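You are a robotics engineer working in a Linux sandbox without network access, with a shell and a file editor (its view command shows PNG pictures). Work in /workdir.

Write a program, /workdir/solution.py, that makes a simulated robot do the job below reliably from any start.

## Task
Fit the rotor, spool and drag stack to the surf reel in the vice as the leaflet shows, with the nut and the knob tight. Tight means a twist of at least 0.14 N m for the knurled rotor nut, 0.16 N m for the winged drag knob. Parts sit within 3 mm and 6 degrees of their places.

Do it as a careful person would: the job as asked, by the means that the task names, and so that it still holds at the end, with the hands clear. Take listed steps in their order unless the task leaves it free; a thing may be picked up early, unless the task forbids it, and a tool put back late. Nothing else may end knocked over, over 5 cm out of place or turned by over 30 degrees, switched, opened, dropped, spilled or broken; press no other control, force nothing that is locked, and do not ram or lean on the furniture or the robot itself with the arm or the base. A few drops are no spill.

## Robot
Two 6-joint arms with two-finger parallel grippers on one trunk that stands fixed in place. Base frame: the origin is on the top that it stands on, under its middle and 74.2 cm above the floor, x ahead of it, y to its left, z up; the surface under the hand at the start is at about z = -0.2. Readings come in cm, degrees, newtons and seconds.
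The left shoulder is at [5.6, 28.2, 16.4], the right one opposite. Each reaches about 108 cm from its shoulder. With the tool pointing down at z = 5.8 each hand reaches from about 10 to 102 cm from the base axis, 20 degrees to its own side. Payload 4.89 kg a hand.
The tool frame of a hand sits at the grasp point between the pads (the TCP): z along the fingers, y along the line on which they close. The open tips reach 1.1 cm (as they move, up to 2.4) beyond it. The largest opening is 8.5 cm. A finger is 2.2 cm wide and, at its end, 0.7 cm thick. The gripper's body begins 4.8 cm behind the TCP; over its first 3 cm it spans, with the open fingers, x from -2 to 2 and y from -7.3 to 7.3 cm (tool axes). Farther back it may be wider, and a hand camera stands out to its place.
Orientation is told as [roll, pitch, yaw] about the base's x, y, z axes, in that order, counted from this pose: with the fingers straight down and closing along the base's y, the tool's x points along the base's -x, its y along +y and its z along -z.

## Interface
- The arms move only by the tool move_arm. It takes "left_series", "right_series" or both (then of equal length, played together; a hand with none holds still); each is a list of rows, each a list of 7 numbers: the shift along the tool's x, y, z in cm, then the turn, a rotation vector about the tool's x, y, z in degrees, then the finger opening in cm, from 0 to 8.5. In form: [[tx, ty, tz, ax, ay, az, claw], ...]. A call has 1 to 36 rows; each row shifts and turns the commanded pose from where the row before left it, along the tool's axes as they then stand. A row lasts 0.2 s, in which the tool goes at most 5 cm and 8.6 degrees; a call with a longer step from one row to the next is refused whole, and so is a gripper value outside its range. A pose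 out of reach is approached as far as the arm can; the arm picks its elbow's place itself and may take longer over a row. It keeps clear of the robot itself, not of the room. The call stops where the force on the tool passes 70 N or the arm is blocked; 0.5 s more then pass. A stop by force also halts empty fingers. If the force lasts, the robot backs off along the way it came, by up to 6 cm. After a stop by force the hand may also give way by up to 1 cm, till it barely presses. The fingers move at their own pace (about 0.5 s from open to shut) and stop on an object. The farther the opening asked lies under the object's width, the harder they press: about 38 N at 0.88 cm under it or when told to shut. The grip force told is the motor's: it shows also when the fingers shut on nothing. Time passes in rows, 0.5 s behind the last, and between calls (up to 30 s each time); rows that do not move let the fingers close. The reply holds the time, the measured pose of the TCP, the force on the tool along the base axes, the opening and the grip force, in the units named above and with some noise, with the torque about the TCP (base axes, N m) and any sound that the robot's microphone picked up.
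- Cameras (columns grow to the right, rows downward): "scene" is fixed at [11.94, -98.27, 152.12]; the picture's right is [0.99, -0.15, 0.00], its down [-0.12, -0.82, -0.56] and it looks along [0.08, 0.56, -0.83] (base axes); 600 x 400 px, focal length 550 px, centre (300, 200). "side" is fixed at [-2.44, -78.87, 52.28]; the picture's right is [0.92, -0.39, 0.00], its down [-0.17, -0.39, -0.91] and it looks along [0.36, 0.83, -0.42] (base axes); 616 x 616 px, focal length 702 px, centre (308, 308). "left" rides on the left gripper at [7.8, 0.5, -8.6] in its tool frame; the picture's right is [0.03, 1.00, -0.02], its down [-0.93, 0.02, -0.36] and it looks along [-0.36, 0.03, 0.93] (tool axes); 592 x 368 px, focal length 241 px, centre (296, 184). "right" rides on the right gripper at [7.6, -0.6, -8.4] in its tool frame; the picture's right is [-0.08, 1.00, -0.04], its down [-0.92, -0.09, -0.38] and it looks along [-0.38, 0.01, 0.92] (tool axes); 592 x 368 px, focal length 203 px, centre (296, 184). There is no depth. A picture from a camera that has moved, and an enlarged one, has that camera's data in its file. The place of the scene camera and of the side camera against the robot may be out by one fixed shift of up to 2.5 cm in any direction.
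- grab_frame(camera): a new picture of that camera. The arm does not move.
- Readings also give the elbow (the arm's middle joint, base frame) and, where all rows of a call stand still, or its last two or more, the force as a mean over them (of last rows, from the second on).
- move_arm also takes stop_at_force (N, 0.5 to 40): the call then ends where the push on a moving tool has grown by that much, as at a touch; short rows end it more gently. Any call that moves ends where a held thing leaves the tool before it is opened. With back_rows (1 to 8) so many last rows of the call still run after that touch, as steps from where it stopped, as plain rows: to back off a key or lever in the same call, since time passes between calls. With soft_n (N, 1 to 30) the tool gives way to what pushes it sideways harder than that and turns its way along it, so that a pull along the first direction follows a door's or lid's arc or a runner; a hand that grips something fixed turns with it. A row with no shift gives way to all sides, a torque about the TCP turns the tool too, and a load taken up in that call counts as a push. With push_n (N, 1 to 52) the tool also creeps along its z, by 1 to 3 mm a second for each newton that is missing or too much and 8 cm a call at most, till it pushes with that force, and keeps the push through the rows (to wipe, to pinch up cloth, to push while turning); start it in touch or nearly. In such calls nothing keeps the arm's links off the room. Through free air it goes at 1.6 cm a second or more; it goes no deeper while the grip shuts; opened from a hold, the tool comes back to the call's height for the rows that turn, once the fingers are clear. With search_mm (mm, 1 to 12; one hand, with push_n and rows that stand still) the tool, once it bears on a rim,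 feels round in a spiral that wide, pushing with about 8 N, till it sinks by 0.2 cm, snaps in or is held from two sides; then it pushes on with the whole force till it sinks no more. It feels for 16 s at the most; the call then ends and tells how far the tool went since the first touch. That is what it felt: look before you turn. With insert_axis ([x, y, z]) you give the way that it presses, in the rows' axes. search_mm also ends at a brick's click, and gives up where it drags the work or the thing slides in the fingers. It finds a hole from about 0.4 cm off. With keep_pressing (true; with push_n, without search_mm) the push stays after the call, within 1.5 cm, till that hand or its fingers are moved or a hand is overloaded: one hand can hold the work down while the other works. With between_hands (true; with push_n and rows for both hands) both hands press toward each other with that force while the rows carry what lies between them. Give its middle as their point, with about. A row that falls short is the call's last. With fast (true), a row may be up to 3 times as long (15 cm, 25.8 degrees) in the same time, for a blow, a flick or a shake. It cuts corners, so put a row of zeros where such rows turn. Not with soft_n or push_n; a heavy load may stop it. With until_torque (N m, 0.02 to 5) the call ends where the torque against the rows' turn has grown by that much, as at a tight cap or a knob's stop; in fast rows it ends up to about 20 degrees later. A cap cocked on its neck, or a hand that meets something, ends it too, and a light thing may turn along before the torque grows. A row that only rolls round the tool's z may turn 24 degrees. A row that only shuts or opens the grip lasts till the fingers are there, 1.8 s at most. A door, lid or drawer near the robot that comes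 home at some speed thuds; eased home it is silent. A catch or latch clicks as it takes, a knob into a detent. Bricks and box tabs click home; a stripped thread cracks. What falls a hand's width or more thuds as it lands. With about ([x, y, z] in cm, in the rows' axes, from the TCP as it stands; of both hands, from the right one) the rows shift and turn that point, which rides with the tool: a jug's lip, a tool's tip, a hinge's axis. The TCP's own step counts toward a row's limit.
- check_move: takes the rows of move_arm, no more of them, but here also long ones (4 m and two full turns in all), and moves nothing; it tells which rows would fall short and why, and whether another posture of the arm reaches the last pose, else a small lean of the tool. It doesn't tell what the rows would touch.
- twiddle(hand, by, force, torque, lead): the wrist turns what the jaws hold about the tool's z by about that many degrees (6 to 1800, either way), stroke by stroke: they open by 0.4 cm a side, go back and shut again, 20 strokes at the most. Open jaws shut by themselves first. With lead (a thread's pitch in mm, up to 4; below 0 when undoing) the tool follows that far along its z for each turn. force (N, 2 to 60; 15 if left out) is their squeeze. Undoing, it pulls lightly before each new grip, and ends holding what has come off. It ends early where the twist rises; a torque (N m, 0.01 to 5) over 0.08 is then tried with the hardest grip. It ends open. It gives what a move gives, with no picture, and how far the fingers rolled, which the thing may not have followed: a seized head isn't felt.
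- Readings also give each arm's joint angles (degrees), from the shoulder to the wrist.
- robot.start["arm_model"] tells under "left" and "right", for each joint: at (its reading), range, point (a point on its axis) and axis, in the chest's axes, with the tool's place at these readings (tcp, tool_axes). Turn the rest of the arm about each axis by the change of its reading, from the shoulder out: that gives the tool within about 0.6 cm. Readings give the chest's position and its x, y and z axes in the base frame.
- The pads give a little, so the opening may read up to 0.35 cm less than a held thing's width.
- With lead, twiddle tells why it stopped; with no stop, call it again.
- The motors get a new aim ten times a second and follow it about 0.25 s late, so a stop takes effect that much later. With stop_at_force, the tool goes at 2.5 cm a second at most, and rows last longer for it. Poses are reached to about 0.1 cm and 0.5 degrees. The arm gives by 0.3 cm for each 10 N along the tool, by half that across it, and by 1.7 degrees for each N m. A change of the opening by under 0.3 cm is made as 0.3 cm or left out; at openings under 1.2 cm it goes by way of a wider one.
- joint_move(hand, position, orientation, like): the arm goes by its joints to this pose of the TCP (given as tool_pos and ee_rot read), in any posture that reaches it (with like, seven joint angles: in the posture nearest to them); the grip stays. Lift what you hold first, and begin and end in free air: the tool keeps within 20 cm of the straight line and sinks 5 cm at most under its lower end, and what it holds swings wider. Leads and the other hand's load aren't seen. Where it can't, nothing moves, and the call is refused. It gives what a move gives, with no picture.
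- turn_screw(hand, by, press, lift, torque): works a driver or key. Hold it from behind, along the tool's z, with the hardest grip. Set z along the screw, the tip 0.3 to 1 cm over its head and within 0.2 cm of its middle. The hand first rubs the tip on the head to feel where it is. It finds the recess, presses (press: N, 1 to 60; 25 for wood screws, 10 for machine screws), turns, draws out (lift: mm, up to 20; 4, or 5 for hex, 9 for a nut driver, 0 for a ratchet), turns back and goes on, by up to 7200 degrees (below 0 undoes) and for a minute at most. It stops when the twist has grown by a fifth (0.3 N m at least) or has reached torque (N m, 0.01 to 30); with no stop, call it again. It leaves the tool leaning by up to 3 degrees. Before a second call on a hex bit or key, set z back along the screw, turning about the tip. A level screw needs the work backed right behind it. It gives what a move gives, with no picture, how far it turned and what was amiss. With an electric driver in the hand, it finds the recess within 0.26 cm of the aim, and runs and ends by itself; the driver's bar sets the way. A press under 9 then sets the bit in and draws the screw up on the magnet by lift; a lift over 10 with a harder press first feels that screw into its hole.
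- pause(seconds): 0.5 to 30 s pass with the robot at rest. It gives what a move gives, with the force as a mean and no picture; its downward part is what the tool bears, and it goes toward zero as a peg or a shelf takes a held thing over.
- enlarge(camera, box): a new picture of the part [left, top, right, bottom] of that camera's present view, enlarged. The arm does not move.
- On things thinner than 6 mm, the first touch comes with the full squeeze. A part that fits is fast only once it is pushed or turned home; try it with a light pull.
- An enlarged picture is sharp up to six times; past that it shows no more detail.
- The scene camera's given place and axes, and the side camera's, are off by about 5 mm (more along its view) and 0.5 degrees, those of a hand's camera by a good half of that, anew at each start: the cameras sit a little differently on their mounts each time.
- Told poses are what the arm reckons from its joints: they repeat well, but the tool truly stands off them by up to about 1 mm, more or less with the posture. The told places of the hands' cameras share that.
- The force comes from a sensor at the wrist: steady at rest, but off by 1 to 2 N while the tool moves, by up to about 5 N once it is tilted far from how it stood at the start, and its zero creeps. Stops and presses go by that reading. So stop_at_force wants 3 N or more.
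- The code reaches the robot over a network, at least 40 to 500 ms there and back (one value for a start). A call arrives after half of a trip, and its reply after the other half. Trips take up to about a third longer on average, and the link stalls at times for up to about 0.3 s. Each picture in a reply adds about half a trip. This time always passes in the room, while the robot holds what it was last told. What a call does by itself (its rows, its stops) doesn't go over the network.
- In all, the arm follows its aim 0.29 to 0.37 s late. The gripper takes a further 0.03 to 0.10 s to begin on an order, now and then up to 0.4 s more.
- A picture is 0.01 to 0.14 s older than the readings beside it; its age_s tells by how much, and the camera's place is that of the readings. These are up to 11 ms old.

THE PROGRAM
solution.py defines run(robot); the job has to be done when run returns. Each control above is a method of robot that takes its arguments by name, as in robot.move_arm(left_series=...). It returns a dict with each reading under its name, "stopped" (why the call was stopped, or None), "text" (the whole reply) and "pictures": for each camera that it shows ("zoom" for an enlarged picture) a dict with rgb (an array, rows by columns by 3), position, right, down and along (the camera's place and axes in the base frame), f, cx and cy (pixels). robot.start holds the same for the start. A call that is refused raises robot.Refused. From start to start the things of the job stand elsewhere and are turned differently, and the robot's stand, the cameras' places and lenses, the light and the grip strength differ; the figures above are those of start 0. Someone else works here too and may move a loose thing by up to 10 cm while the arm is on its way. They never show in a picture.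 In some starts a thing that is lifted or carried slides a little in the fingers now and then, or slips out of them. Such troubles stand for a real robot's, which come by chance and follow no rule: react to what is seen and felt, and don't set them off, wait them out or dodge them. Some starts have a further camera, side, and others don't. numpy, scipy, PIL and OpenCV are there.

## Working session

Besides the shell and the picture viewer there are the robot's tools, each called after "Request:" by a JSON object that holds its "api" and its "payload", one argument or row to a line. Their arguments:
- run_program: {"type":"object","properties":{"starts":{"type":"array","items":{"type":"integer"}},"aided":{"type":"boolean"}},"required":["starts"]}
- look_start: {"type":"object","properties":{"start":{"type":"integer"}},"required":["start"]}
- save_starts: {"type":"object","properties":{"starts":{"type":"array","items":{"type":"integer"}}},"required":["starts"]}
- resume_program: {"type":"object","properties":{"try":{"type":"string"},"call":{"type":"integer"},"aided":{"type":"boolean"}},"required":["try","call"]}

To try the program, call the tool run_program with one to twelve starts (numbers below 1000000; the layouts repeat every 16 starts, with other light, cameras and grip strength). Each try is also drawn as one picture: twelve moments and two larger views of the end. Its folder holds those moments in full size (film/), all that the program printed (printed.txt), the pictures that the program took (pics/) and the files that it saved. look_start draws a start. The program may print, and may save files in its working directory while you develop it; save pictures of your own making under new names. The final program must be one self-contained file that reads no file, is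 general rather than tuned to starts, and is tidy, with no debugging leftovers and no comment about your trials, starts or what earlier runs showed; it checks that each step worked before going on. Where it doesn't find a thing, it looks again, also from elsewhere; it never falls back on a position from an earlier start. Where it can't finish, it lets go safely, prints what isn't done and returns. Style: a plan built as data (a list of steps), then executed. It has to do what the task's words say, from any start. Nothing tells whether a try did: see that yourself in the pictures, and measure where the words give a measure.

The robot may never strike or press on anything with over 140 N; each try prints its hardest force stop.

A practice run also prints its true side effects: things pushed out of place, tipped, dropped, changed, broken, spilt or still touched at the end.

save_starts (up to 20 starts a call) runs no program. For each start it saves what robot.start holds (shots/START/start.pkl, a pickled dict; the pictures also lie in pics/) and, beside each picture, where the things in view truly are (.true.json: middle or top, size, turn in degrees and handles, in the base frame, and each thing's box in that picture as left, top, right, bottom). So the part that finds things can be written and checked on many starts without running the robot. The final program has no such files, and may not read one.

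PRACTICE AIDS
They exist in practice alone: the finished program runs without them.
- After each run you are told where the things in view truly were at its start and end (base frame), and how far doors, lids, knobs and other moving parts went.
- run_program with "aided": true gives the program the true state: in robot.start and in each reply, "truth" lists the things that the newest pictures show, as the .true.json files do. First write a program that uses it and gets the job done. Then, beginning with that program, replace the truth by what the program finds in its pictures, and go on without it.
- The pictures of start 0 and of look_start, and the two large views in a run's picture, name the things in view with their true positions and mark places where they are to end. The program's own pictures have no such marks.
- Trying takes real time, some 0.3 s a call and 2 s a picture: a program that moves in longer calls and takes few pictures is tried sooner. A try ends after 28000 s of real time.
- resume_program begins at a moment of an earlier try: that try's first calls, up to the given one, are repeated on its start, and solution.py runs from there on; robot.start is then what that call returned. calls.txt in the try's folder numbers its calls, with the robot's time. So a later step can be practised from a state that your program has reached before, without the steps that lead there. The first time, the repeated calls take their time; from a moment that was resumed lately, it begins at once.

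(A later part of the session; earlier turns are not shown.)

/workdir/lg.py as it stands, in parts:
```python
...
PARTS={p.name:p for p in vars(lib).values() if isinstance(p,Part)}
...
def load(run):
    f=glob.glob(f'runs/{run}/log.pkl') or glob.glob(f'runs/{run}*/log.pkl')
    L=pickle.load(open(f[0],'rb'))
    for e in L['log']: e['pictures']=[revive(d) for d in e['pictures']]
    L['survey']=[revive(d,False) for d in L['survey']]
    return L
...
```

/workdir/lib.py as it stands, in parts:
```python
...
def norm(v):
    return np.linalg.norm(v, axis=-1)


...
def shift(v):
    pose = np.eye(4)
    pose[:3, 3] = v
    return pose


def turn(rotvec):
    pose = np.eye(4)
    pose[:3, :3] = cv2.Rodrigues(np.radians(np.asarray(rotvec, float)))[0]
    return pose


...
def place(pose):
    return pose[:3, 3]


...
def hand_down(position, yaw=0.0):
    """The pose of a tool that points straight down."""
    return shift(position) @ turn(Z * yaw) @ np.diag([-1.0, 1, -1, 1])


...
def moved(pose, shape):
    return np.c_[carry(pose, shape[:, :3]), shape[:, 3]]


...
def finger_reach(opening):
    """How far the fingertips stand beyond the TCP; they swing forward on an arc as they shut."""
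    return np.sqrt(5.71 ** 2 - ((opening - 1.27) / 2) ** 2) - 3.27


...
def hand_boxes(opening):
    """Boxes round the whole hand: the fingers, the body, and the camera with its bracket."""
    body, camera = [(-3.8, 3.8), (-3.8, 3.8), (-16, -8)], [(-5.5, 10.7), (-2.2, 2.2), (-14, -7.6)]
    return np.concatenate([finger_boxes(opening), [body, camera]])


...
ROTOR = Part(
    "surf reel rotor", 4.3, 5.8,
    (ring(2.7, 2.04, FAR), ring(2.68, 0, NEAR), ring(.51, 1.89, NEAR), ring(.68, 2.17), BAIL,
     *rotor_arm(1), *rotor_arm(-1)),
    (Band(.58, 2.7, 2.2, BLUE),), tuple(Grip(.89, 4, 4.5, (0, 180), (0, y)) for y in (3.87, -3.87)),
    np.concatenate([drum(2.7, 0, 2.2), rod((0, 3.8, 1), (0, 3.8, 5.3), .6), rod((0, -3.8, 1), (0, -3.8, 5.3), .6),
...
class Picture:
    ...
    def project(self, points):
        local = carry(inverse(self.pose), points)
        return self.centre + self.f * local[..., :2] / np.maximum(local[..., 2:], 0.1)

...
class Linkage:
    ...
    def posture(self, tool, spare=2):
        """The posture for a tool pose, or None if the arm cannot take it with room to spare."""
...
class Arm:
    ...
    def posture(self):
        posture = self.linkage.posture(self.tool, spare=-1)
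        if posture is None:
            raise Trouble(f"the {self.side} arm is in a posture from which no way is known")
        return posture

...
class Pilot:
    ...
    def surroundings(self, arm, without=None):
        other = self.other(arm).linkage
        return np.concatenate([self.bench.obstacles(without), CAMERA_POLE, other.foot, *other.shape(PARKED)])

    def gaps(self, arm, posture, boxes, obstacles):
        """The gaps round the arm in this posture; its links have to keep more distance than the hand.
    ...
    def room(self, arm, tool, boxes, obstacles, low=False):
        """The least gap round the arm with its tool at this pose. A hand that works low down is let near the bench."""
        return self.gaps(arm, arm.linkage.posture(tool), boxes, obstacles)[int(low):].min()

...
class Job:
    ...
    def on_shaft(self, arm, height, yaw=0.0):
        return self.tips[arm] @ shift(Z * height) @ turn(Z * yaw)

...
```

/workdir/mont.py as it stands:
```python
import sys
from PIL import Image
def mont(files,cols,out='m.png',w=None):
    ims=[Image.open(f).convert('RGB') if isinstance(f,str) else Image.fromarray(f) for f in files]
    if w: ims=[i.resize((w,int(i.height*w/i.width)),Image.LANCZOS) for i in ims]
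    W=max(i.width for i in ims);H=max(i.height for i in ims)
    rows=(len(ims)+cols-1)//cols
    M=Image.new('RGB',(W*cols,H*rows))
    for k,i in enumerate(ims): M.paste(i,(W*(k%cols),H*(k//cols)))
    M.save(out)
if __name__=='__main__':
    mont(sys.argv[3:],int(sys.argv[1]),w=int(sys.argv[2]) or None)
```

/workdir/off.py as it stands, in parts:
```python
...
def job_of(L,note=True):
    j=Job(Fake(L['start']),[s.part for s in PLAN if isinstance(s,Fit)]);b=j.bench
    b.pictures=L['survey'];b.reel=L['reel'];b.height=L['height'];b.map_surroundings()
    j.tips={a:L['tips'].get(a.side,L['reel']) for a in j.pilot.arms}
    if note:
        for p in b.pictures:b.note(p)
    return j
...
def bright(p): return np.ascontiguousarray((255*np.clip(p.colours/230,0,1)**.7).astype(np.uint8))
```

```bash
cd /workdir; for s in 131 140; do grep -vE "gauge|hover|inspect" runs/036_start$s/printed.txt | tr -s ' ' | cut -c1-170; done
```

```text
Done: survey the bench.
Done: measure the reel.
Done: take stock of the parts.
 grasp right 0.03 32.000000000000014 90
 [4 c64 t106] gripped w=2.79 F=[-1.1 -0.2 0. ] g=28.4
 [5 c66 t110] laying cramp=14.17 at=[ 7. -15. -0.93]
 [6 c81 t149] side at [ 7. -14.9 0.5] tilt 0.0 yaw 0.0 TRUE [7.0, -14.9] -1.5 tilt 90 yaw 100.0
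 grasp right 3.23 0.0 0
 [8 c89 t164] gripped w=2.75 F=[ 0.7 -0.5 0. ] g=29.0
 [9 c91 t167] laying cramp=0.11 at=[ 16. -12. -0.93]
 [10 c107 t202] under at [ 15.9 -11.9 0.5] tilt 0.0 yaw 0.0 TRUE [15.9, -11.9] -1.5 tilt 90 yaw -180.0
 grasp right 0.03 49.99999999999999 -90
 [13 c119 t224] gripped w=3.8 F=[-0.4 -1.8 0.7] g=29.2
 [14 c121 t227] laying cramp=10.0 at=[ 7. 12. -0.93]
 [15 c136 t258] side at [ 6.7 11.7 1. ] tilt 0.0 yaw 0.0 TRUE [6.7, 11.7] -1.7 tilt 90 yaw 70.0
 grasp left 0.3 50.0 -90
again the left arm has no clear way
 grasp left 3.3 50.0 -90
again the left arm has no clear way
 grasp right 3.42 10.0 0
 [17 c145 t286] gripped w=3.76 F=[-0.5 0.1 -1. ] g=28.7
 [18 c147 t289] laying cramp=0.24 at=[ 7. -12. -0.93]
 [19 c162 t318] under at [ 7. -11.9 1. ] tilt 0.0 yaw 0.0 TRUE [7.0, -11.9] -1.7 tilt 90 yaw 61.0
 grasp right 0.06 32.00000000000001 90
 [22 c175 t351] gripped w=2.16 F=[-0.6 -0.2 -0.1] g=28.8
 [23 c177 t354] laying cramp=13.06 at=[16. 15. -0.93]
 [24 c192 t387] side at [15.9 15. 0.2] tilt 0.0 yaw 0.0 TRUE [15.9, 15.0] -1.3 tilt 90 yaw 80.0
 grasp right 3.02 0.0 0
 [26 c200 t400] gripped w=2.16 F=[-0.2 0.2 0.1] g=28.8
 [27 c202 t403] laying cramp=0.12 at=[16. 15. -0.93]
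 [28 c217 t433] under at [16. 15. 0.2] tilt 0.0 yaw 0.0 TRUE [16.0, 15.0] -1.3 tilt 90 yaw -90.0
 grasp left 0.07 32.0 90
 [31 c230 t468] gripped w=2.21 F=[ 1. -0.8 0.9] g=28.8
 [32 c232 t471] laying cramp=0.11 at=[10. 18. -0.93]
 [33 c247 t508] side at [10.1 17.7 0.2] tilt 0.0 yaw 0.0 TRUE [10.1, 17.7] -1.4 tilt 90 yaw -80.0
 grasp left 0.08 50.0 -90
again the left arm has no clear way
 grasp left 3.08 50.0 -90
again the left arm has no clear way
 grasp left 3.77 29.999999999999996 0
 [35 c255 t530] gripped w=2.16 F=[ 1. -0.6 0.2] g=28.4
 [36 c257 t533] laying cramp=0.11 at=[49. 21. -0.93]
 [37 c272 t567] under at [49. 20.9 0.2] tilt 0.0 yaw 0.0 TRUE [49.0, 20.9] -1.3 tilt 90 yaw 120.0
 grasp left 0.03 32.0 90
 [40 c284 t588] gripped w=2.21 F=[ 0.7 -0.6 0.5] g=28.7
 [41 c286 t590] laying cramp=0.5 at=[ 7. 15. -0.93]
 [42 c302 t632] side at [ 7.1 14.8 0.2] tilt 0.0 yaw 0.0 TRUE [7.1, 14.8] -1.4 tilt 90 yaw 88.0
 grasp left 0.07 50.0 -90
again the left arm has no clear way
 grasp left 3.07 50.0 -90
again the left arm has no clear way
 grasp left 3.82 29.999999999999996 0
 [44 c310 t653] gripped w=2.16 F=[ 1. -0.6 0.4] g=29.4
 [45 c312 t656] laying cramp=2.22 at=[49. 27. -0.93]
 [46 c327 t686] under at [49. 27. 0.2] tilt 0.0 yaw 0.0 TRUE [49.0, 27.0] -1.4 tilt 90 yaw 29.0
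 grasp left 0.05 32.0 90
 [49 c339 t708] gripped w=5.84 F=[ 1. -0.4 -0.2] g=28.7
 [50 c341 t711] laying cramp=0.11 at=[13. 21. -0.93]
 [51 c356 t750] side at [13.2 21.1 2.1] tilt 0.0 yaw 0.0 TRUE [13.2, 21.1] -1.8 tilt 92 yaw -71.0
 grasp left 0.07 58.00000000000001 -90
again the left arm has no clear way
 grasp left 3.07 58.00000000000001 -90
again the left arm has no clear way
 grasp left 3.97 58.00000000000001 -90
again the left arm has no clear way
FAILED surf reel spool no grasp
 grasp left 0.19 40.000000000000014 98
 [54 c370 t786] gripped w=3.28 F=[-0.1 -0.7 1.1] g=28.9
 [55 c372 t789] laying cramp=0.11 at=[10. 18. -0.93]
 [56 c387 t824] side at [12.4 18.8 -0.6] tilt 0.0 yaw 0.0 TRUE [12.4, 18.8] -0.9 tilt 180 yaw -127.0
 grasp left 0.83 32.0 90
 [59 c399 t846] gripped w=4.16 F=[-0.6 0.8 0.7] g=28.4
 [60 c401 t850] laying cramp=4.29 at=[ 7. 15. -0.93]
FAILED winged drag knob the left arm has no clear way
 [61 c407 t865] resurvey
 [62 c410 t868] resurvey
 [63 c413 t870] resurvey
 [64 c416 t872] resurvey
 [65 c420 t882] resurvey
 [66 c423 t884] resurvey
 [67 c426 t886] resurvey
 [68 c429 t888] resurvey
Done: exp.
real 786 s, cpu 104 s
 
Done: survey the bench.
Done: measure the reel.
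Done: take stock of the parts.
 grasp left 0.15 32.00000000000001 90
 [4 c63 t101] gripped w=2.75 F=[ 0.4 1.4 -0.3] g=33.4
 [5 c65 t104] laying cramp=3.94 at=[13. 21. -0.22]
 [6 c80 t141] side at [13. 20.9 1.1] tilt 0.0 yaw 0.0 TRUE [13.0, 20.9] -0.6 tilt 90 yaw -80.0
 grasp left 1.02 58.00000000000001 -90
again the left arm has no clear way
 grasp left 4.01 29.999999999999996 0
 [8 c88 t159] gripped w=2.75 F=[ 0.9 1.1 -0.2] g=33.1
 [9 c90 t162] laying cramp=0.93 at=[16. -3. -0.22]
 [10 c105 t190] under at [16.1 -3. 1.1] tilt 0.0 yaw 0.0 TRUE [16.1, -3.0] -0.6 tilt 90 yaw 180.0
 grasp right 1.39 58.00000000000001 -90
 [13 c118 t224] gripped w=0.0 F=[-2. -3.9 1.4] g=24.7
again the fingers did not shut squarely on the clutch hood
 grasp right 4.09 32.0 90
 [15 c128 t249] gripped w=0.0 F=[ 0.7 3.8 -0.2] g=26.5
 [16 c130 t252] laying cramp=11.57 at=[ 4. -15. -0.22]
 [17 c146 t291] side at [ 24.7 -25.6 1.5] tilt 0.0 yaw 0.0 TRUE [24.7, -25.6] 0.5 tilt 0 yaw 122.0
 grasp right 0.05 32.0 90
 [20 c158 t310] gripped w=2.18 F=[ 0.8 -0.2 1.6] g=32.7
 [21 c160 t313] laying cramp=7.95 at=[ 4. -15. -0.22]
FAILED knurled rotor nut the right arm has no clear way
 grasp left 0.11 32.00000000000001 90
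 [24 c176 t364] gripped w=2.18 F=[0. 0.5 1.9] g=32.7
 [25 c178 t367] laying cramp=4.75 at=[13. 21. -0.22]
 [26 c193 t404] side at [13.1 21.5 0.8] tilt 0.0 yaw 0.0 TRUE [13.1, 21.5] -0.6 tilt 90 yaw 100.0
 grasp left 0.27 58.00000000000001 -90
again the left arm has no clear way
 grasp left 3.27 58.00000000000001 -90
again the left arm has no clear way
 grasp left 4.16 40.0 0
 [28 c201 t424] gripped w=2.21 F=[ 1.2 1.1 -0.5] g=32.8
 [29 c203 t427] laying cramp=6.02 at=[13. 18. -0.22]
 [30 c218 t452] under at [13. 18. 0.8] tilt 0.0 yaw 0.0 TRUE [13.0, 18.0] -0.7 tilt 90 yaw 120.0
 grasp left 0.29 32.0 90
 [33 c230 t472] gripped w=2.21 F=[0.7 0.1 1.5] g=33.0
 [34 c232 t475] laying cramp=15.89 at=[ 4. -12. -0.22]
FAILED pinion bearing the left arm has no clear way
 grasp left 0.08 32.0 90
 [37 c258 t535] gripped w=5.88 F=[ 0.4 -0.5 0.3] g=32.8
 [38 c260 t538] laying cramp=14.81 at=[10. -9. -0.22]
 [39 c275 t573] side at [ 9.7 -9.5 2.8] tilt 0.0 yaw 0.0 TRUE [9.7, -9.5] -1.1 tilt 92 yaw 40.0
 grasp left 3.12 0.0 0
 [41 c283 t588] gripped w=6.09 F=[ 0.1 -0.2 0.6] g=32.3
 [42 c285 t591] laying cramp=0.12 at=[13. -9. -0.22]
 [43 c300 t620] under at [13.2 -9.1 2.8] tilt 0.0 yaw 0.0 TRUE [13.2, -9.1] -1.1 tilt 92 yaw 180.0
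 grasp left 0.15 40.00000000000001 98
 [46 c312 t643] gripped w=3.23 F=[1.2 0.7 0.8] g=32.6
 [47 c314 t646] laying cramp=33.16 at=[25. 6. -0.22]
FAILED pressure plate the left arm has no clear way
 STOP 322 stopped in row 3 (left hand): the arm was blocked (upper arm on someth [ 7.44 12.41 13.93]
Could not exp: the left hand did not get there: stopped in row 3 (left hand): the arm was blocked (upper arm on something outside); the commanded pose is now the measured
Not done: exp.
 STOP 324 stopped in row 2 (left hand): the arm was blocked (upper arm on someth [ 7.43 12.46 13.8 ]
real 620 s, cpu 99 s
 
```

```bash
cd /workdir && cat mv.py lg.py | head -60; python mv.py 036_start140 314 324; python - <<'E'
from off import *
L=load('036_start140')
for m in L['moves']:
    if m[0] in (322,): print(m[5])
j=job_of(L)
a=j.pilot.arms[0]
for m in L['moves']:
    if 316<=m[0]<=324: print(m[0],a.linkage.posture(m[4],spare=-1), j.pilot.gaps(a,a.linkage.posture(m[4],spare=-1),hand_boxes(4),j.pilot.surroundings(a)))
print(L['walls'])
E
```

```text
from off import *
# python mv.py RUN a b : compact moves
L=pickle.load(open(glob.glob(f'runs/{sys.argv[1]}/log.pkl')[0],'rb'))
for m in L['moves']:
    if int(sys.argv[2])<=m[0]<=int(sys.argv[3]) and m[2] not in('enlarge','grab_frame'):
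        T=m[5].split('\n');g=lambda k:[l.split(': ')[1] for l in T if l.startswith(m[1]+k)][0]
        print(m[0],m[1][0],m[2][:4],m[3] or '',place(m[4]),m[4][:3,2],'F',g('_force'),'M',g('_moment'),'w',g('_grip_w'),'J',g('_joint'),*[l[:150] for l in T if not l.startswith(('left_','right_','clock','chest','stops so','left joints','right joints'))])
from lib import *
import lib,pickle,glob,sys
from mont import mont
PARTS={p.name:p for p in vars(lib).values() if isinstance(p,Part)}
def revive(d,mask=True):
    p=Picture.__new__(Picture);p.__dict__.update({k:v for k,v in d.items() if k not in('mask','corr')});p.camera=Camera(d['corr'])
    if mask: p.unhidden=np.unpackbits(d['mask'])[:p.size.prod()].reshape(p.rgb.shape[:2]).copy()
    return p
def load(run):
    f=glob.glob(f'runs/{run}/log.pkl') or glob.glob(f'runs/{run}*/log.pkl')
    L=pickle.load(open(f[0],'rb'))
    for e in L['log']: e['pictures']=[revive(d) for d in e['pictures']]
    L['survey']=[revive(d,False) for d in L['survey']]
    return L
def draw(part,pose,p,col=(255,0,255),im=None,text=None):
    if im is None:
        im=p.rgb.copy()
        c,_=cv2.findContours(1-p.unhidden,cv2.RETR_LIST,cv2.CHAIN_APPROX_NONE);cv2.drawContours(im,c,-1,(0,255,255),1)
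    if pose is not None:
      for u in p.project(carry(pose,outline(part,pose,p)[0])):
        if np.abs(u).max()<5000: cv2.circle(im,tuple(np.round((u-.5)*8).astype(int)),7,col,-1,cv2.LINE_AA,3)
    if text: cv2.putText(im,text,(4,16),0,.5,(255,255,0),1,cv2.LINE_AA)
    return im
def show(L,idx,cols=3,w=592):
    ims=[]
    for i in idx:
        e=L['log'][i]
        for p in e['pictures']: ims.append(draw(PARTS[e['part']],e['pose'],p,text=f"{i} {e['tag']}"))
    mont(ims,cols,w=w)
if __name__=='__main__':
    show(load(sys.argv[1]),[int(a) for a in sys.argv[4:]],int(sys.argv[2]),int(sys.argv[3]))
314 l move  [40.61 29.58  9.1 ] [-0.35 -0.54 -0.77] F [0.9, 0.2, 0.0] M [-0.08, 0.16, -0.01] w 3.23 J [-18.9, 4.0, 0.0, 126.8, 97.4, 66.7, -148.8]
315 l move  [ 8.68 11.94 13.06] [ 0.8  -0.29 -0.53] F [0.7, -1.8, 2.0] M [0.21, 0.17, 0.18] w 3.23 J [97.7, 0.7, 0.0, 156.5, 175.5, 146.0, -112.0]
316 l move {'stop_at_force': 4.5} [18.89  8.21  6.29] [ 0.8  -0.29 -0.53] F [0.8, -1.9, 2.2] M [0.24, 0.19, 0.16] w 3.23 J [74.3, 37.0, 0.0, 156.1, 236.5, 133.5, -143.8] stopped in row 31 (left hand): the force on the tool changed by as much as was asked; the commanded pose now lies on the row's line, as far along as t
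317 l move  [18.82  8.21  6.31] [ 0.8  -0.29 -0.53] F [1.0, -1.5, 2.2] M [0.24, 0.18, 0.13] w 3.71 J [74.5, 36.9, 0.0, 156.1, 236.2, 133.7, -143.6]
318 l move  [18.82  8.21  6.31] [ 0.8  -0.29 -0.53] F [1.1, -1.7, 2.3] M [0.25, 0.21, 0.14] w 4.25 J [74.5, 36.9, 0.0, 156.1, 236.2, 133.7, -143.6]
319 l move  [17.64  8.61  7.25] [ 0.8  -0.29 -0.53] F [0.7, -2.1, 1.5] M [0.22, 0.07, 0.21] w 4.25 J [77.0, 33.1, 0.0, 156.9, 231.5, 135.3, -141.0]
320 l move  [ 8.07 12.17 13.63] [ 0.8  -0.29 -0.53] F [1.1, -2.1, 2.4] M [0.25, 0.21, 0.19] w 4.25 J [99.2, -1.4, 0.0, 156.2, 172.0, 146.6, -110.1]
321 l move  [ 8.07 12.16 13.62] [ 0.8  -0.29 -0.53] F [1.1, -2.1, 2.4] M [0.25, 0.21, 0.19] w 5.24 J [99.2, -1.4, 0.0, 156.2, 172.0, 146.5, -110.2]
322 l move  [ 7.44 12.41 13.93] [ 0.8  -0.29 -0.53] F [0.7, -2.0, 2.2] M [0.24, 0.16, 0.2] w 5.24 J [100.7, -3.2, 0.0, 155.5, 166.8, 147.1, -107.2] the left upper arm leant on something, up to 66 N hardest press of base, trunk or arm so far: 41 N stopped in row 3 (left hand): the arm was blocked (upper arm on something outside); the commanded pose is now the measured one
323 l move  [ 7.45 12.43 13.91] [ 0.8  -0.29 -0.53] F [0.8, -1.9, 2.2] M [0.22, 0.15, 0.19] w 6.26 J [100.7, -3.2, 0.0, 155.5, 166.8, 147.1, -107.2] the left upper arm leant on something, up to 26 N hardest press of base, trunk or arm so far: 41 N
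324 l move  [ 7.43 12.46 13.8 ] [ 0.8  -0.28 -0.53] F [0.9, -1.8, 2.5] M [0.23, 0.21, 0.17] w 6.26 J [100.8, -3.2, 0.0, 155.4, 166.1, 147.2, -106.9] the left upper arm leant on something, up to 38 N hardest press of base, trunk or arm so far: 41 N stopped in row 2 (left hand): the arm was blocked (upper arm on something outside); the commanded pose is now the measured one
clock: 672.8
left_tool_pos: [7.44, 12.41, 13.93]
left_ee_rot: [-0.1, 58.3, 159.9]
left_force: [0.7, -2.0, 2.2]
left_moment: [0.24, 0.16, 0.2]
left_grip_width: 5.24
left_grasp_force: 0.1
left_joint angles: [100.7, -3.2, 0.0, 155.5, 166.8, 147.1, -107.2]
left_elbow: [5.8, 44.5, 58.79]
right_tool_pos: [43.54, -28.39, 98.03]
right_ee_rot: [-0.8, -80.0, 0.7]
right_force: [-0.9, 4.2, -1.4]
right_moment: [-0.07, -0.14, -0.56]
right_grip_width: 3.16
right_grasp_force: 0.1
right_joint angles: [1.1, -9.7, 0.0, 39.2, 109.6, 91.1, 0.0]
right_elbow: [-1.1, -41.39, 58.29]
left joints allow a turn about the tool's z of: [60.0, -280.0]
the left upper arm leant on something, up to 66 N
chest position: [0.02, -0.02, 16.41]
chest axes: [[1.0, 0.0, -0.0001], [0.0, 1.0, 0.0002], [0.0001, -0.0002, 1.0]]
hardest press of base, trunk or arm so far: 41 N
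stops so far: 1
stopped in row 3 (left hand): the arm was blocked (upper arm on something outside); the commanded pose is now the measured one
316 [-74.35  36.99 156.16 -43.39  43.52 143.81] [1.37 1.06 4.   1.81 4.   3.  ]
317 [-74.51  36.88 156.16 -43.28  43.63 143.65] [1.39 1.12 4.   1.82 4.   3.  ]
318 [-74.51  36.88 156.16 -43.28  43.63 143.65] [1.39 1.12 4.   1.82 4.   3.  ]
319 [-77.02  33.18 156.97 -41.46  45.32 141.05] [2.33 2.58 4.   1.53 4.   3.  ]
320 [-99.29  -1.42 156.25 -17.08  56.65 110.08] [7.03 4.   4.   1.89 4.   2.44]
321 [-99.24  -1.49 156.24 -17.1   56.54 110.12] [7.03 4.   4.   1.9  4.   2.4 ]
322 [-100.83   -3.32  155.53  -14.45   57.14  107.11] [7.03 4.   4.   2.35 4.   0.74]
323 [-100.81   -3.29  155.58  -14.47   57.13  107.14] [7.03 4.   4.   2.32 4.   0.77]
324 [-100.88   -3.3   155.39  -13.66   57.16  106.69] [7.03 4.   4.   2.45 4.   0.75]
[[ 0.15 -0.99 96.39]
 [ 0.99  0.15 69.2 ]
 [-0.15  0.99 55.98]]
```

View /workdir/runs/036_start140/film.png

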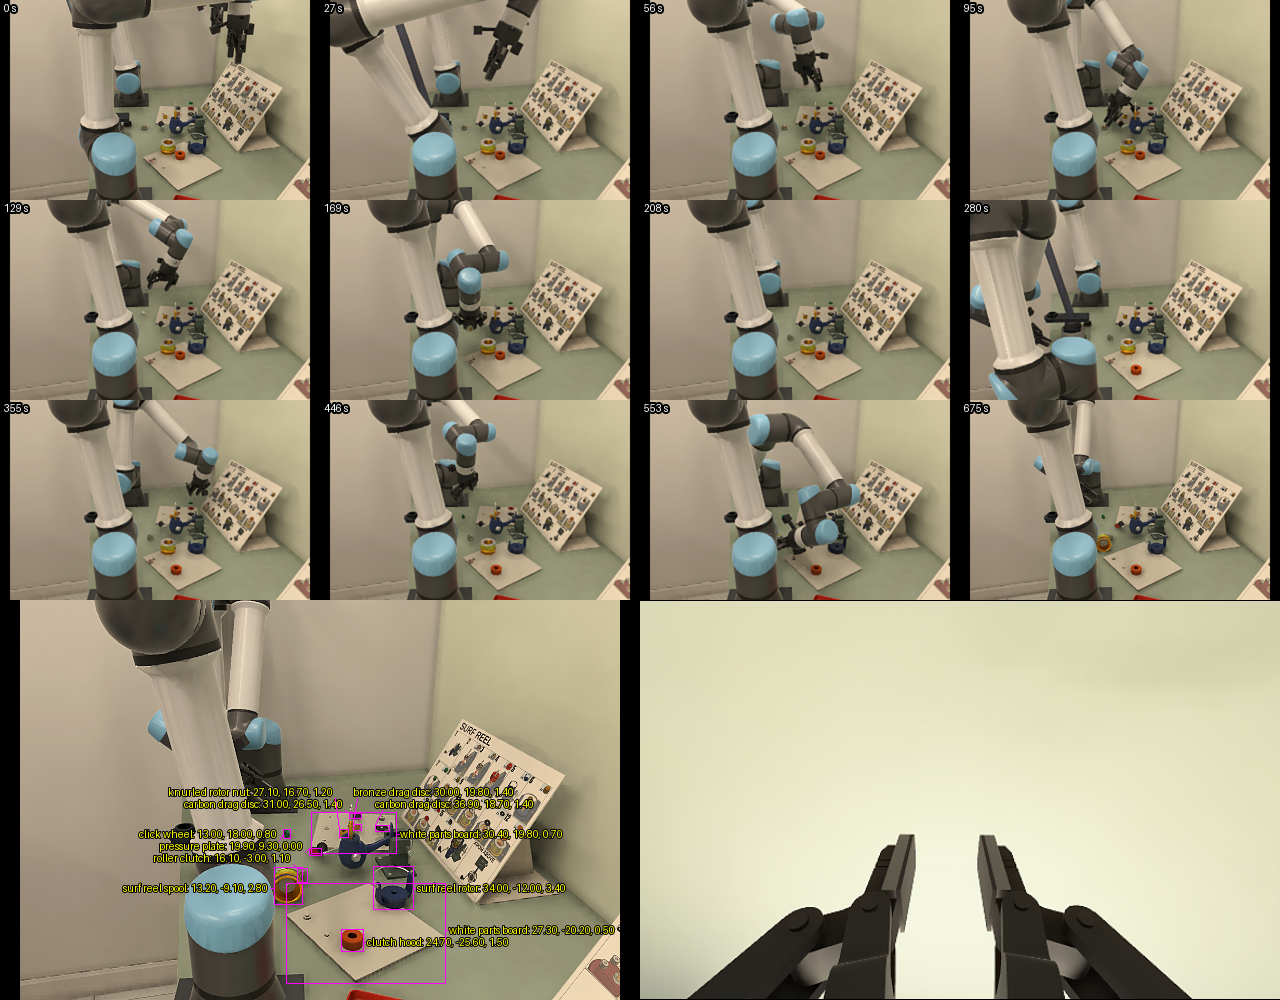

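```bash
cd /workdir
python - <<'E'
from off import *
L=load('036_start140');print(L['reel'][:2,3]@L['walls'][2,:2]+60.3,L['walls'][2,2])
L=load('036_start131');print(L['reel'][:2,3]@L['walls'][2,:2]+60.3,L['walls'][2,2])
ims=[]
for i,e in enumerate(L['log']):
    if e['tag'] in('side','under'):
        for p in e['pictures']:
            u=p.project(place(e['pose'])).astype(int);r=int(1.5*PARTS[e['part']].radius*p.f/norm(place(p.pose)-place(e['pose'])))
            im=cv2.getRectSubPix(bright(p),(2*r,2*r),tuple(map(float,u)));im=cv2.resize(im,(220,220),interpolation=cv2.INTER_CUBIC);cv2.putText(im,str(i),(2,14),0,.5,(255,255,0));ims.append(im)
mont(ims,6,w=220)
E
```

```text
56.0830025375455 55.97866484530314
58.494468531253105 57.623634707623324
```

View /workdir/m.png

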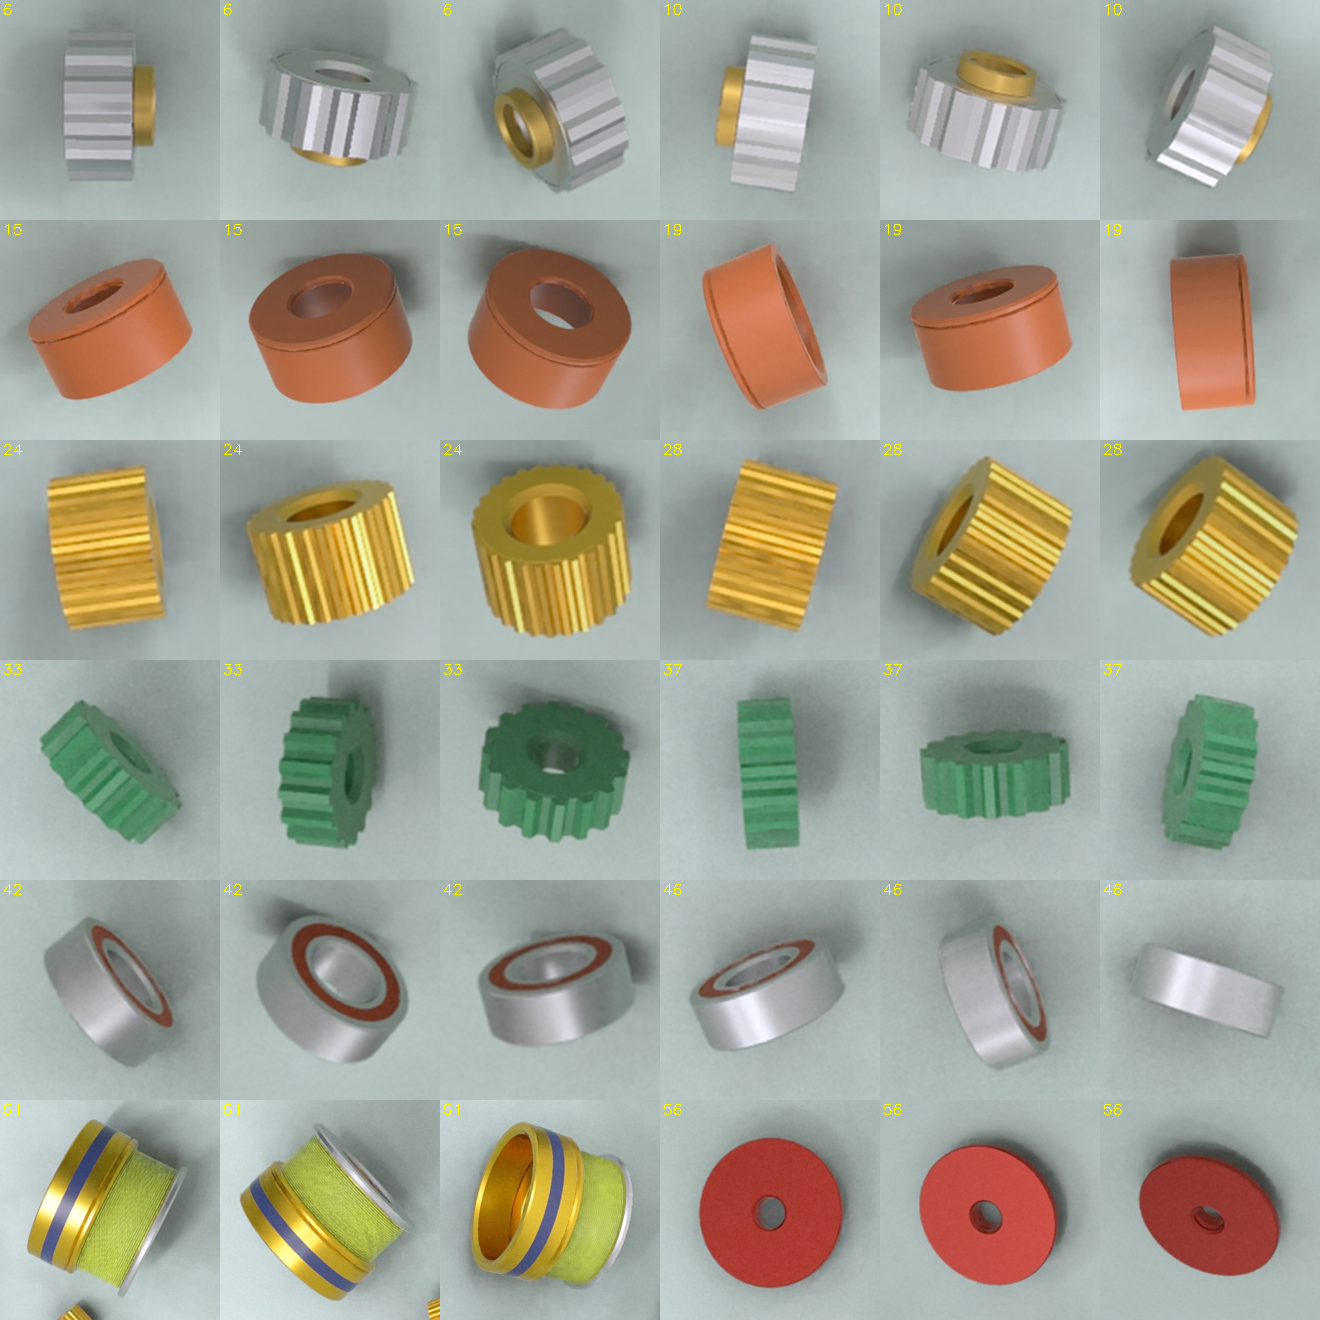

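```bash
cd /workdir && cat > t40.py <<'E'
from off import *
for r in ['035_start129','035_start131','035_start133','035_start137','035_start140','035_start128','035_start135']:
    L=load(r);j=job_of(L);b=j.bench
    for rot in (0,1):
        if rot: b.fitted=[moved(b.reel@shift(Z*-7.33),ROTOR.body)]
        for a in j.pilot.arms:
            o=j.pilot.surroundings(a,place(b.reel));out=[]
            for tau in (58,70,80,90,100,-90):
                local=hand_down(Z*1.0)@turn(Y*tau)@shift(-Z*(finger_reach(2.2)-.6))
                ok=[]
                for yaw in range(0,360,15):
                    t=j.on_shaft(a,-.8,yaw)@local;p=a.linkage.posture(t,spare=5)
                    if p is not None and abs(p[4])<66 and j.pilot.room(a,t,hand_boxes(3.2),o)>.3 and j.pilot.room(a,shift(Z*4)@t,hand_boxes(3.2),o)>2: ok.append(p)
                out.append(len(ok))
            print(r[-3:],rot,a.side[0],out,end=' | ')
    print(a.linkage.shoulder,place(b.reel)[:2])
print(a.linkage.hand,a.linkage.offset,a.linkage.wrist)
E
python t40.py
```

```text
129 0 l [22, 17, 9, 7, 5, 0] | 129 0 r [22, 16, 9, 7, 5, 0] | 129 1 l [22, 17, 9, 0, 0, 0] | 129 1 r [22, 16, 9, 0, 0, 0] | [  5.98 -42.    16.4 ] [31.46  0.09]
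131 0 l [22, 15, 9, 5, 4, 0] | 131 0 r [22, 15, 10, 6, 6, 0] | 131 1 l [22, 15, 9, 0, 0, 0] | 131 1 r [22, 15, 10, 0, 0, 0] | [  5.99 -42.    16.4 ] [31.83 -1.25]
133 0 l [16, 11, 9, 6, 5, 0] | 133 0 r [0, 0, 0, 0, 0, 0] | 133 1 l [16, 11, 9, 0, 0, 0] | 133 1 r [0, 0, 0, 0, 0, 0] | [  6.  -42.   16.4] [27.86 25.27]
137 0 l [17, 14, 12, 10, 7, 0] | 137 0 r [0, 0, 0, 0, 0, 0] | 137 1 l [17, 14, 12, 0, 0, 0] | 137 1 r [0, 0, 0, 0, 0, 0] | [  5.98 -42.    16.41] [34.81 34.  ]
140 0 l [19, 13, 8, 6, 4, 0] | 140 0 r [19, 14, 8, 6, 5, 0] | 140 1 l [19, 13, 8, 0, 0, 0] | 140 1 r [19, 14, 6, 0, 0, 0] | [  6.   -42.02  16.41] [26.84 -0.15]
128 0 l [21, 13, 12, 6, 6, 0] | 128 0 r [21, 14, 12, 6, 5, 0] | 128 1 l [21, 13, 12, 0, 0, 0] | 128 1 r [21, 14, 12, 0, 0, 0] | [  6.01 -42.    16.4 ] [28.82 -0.39]
135 0 l [0, 0, 0, 0, 0, 0] | 135 0 r [17, 16, 9, 7, 5, 0] | 135 1 l [0, 0, 0, 0, 0, 0] | 135 1 r [17, 16, 9, 1, 0, 0] | [  5.97 -42.02  16.4 ] [25.15 -4.5 ]
24.204914000000002 13.396275000000001 10.007008000000003
```

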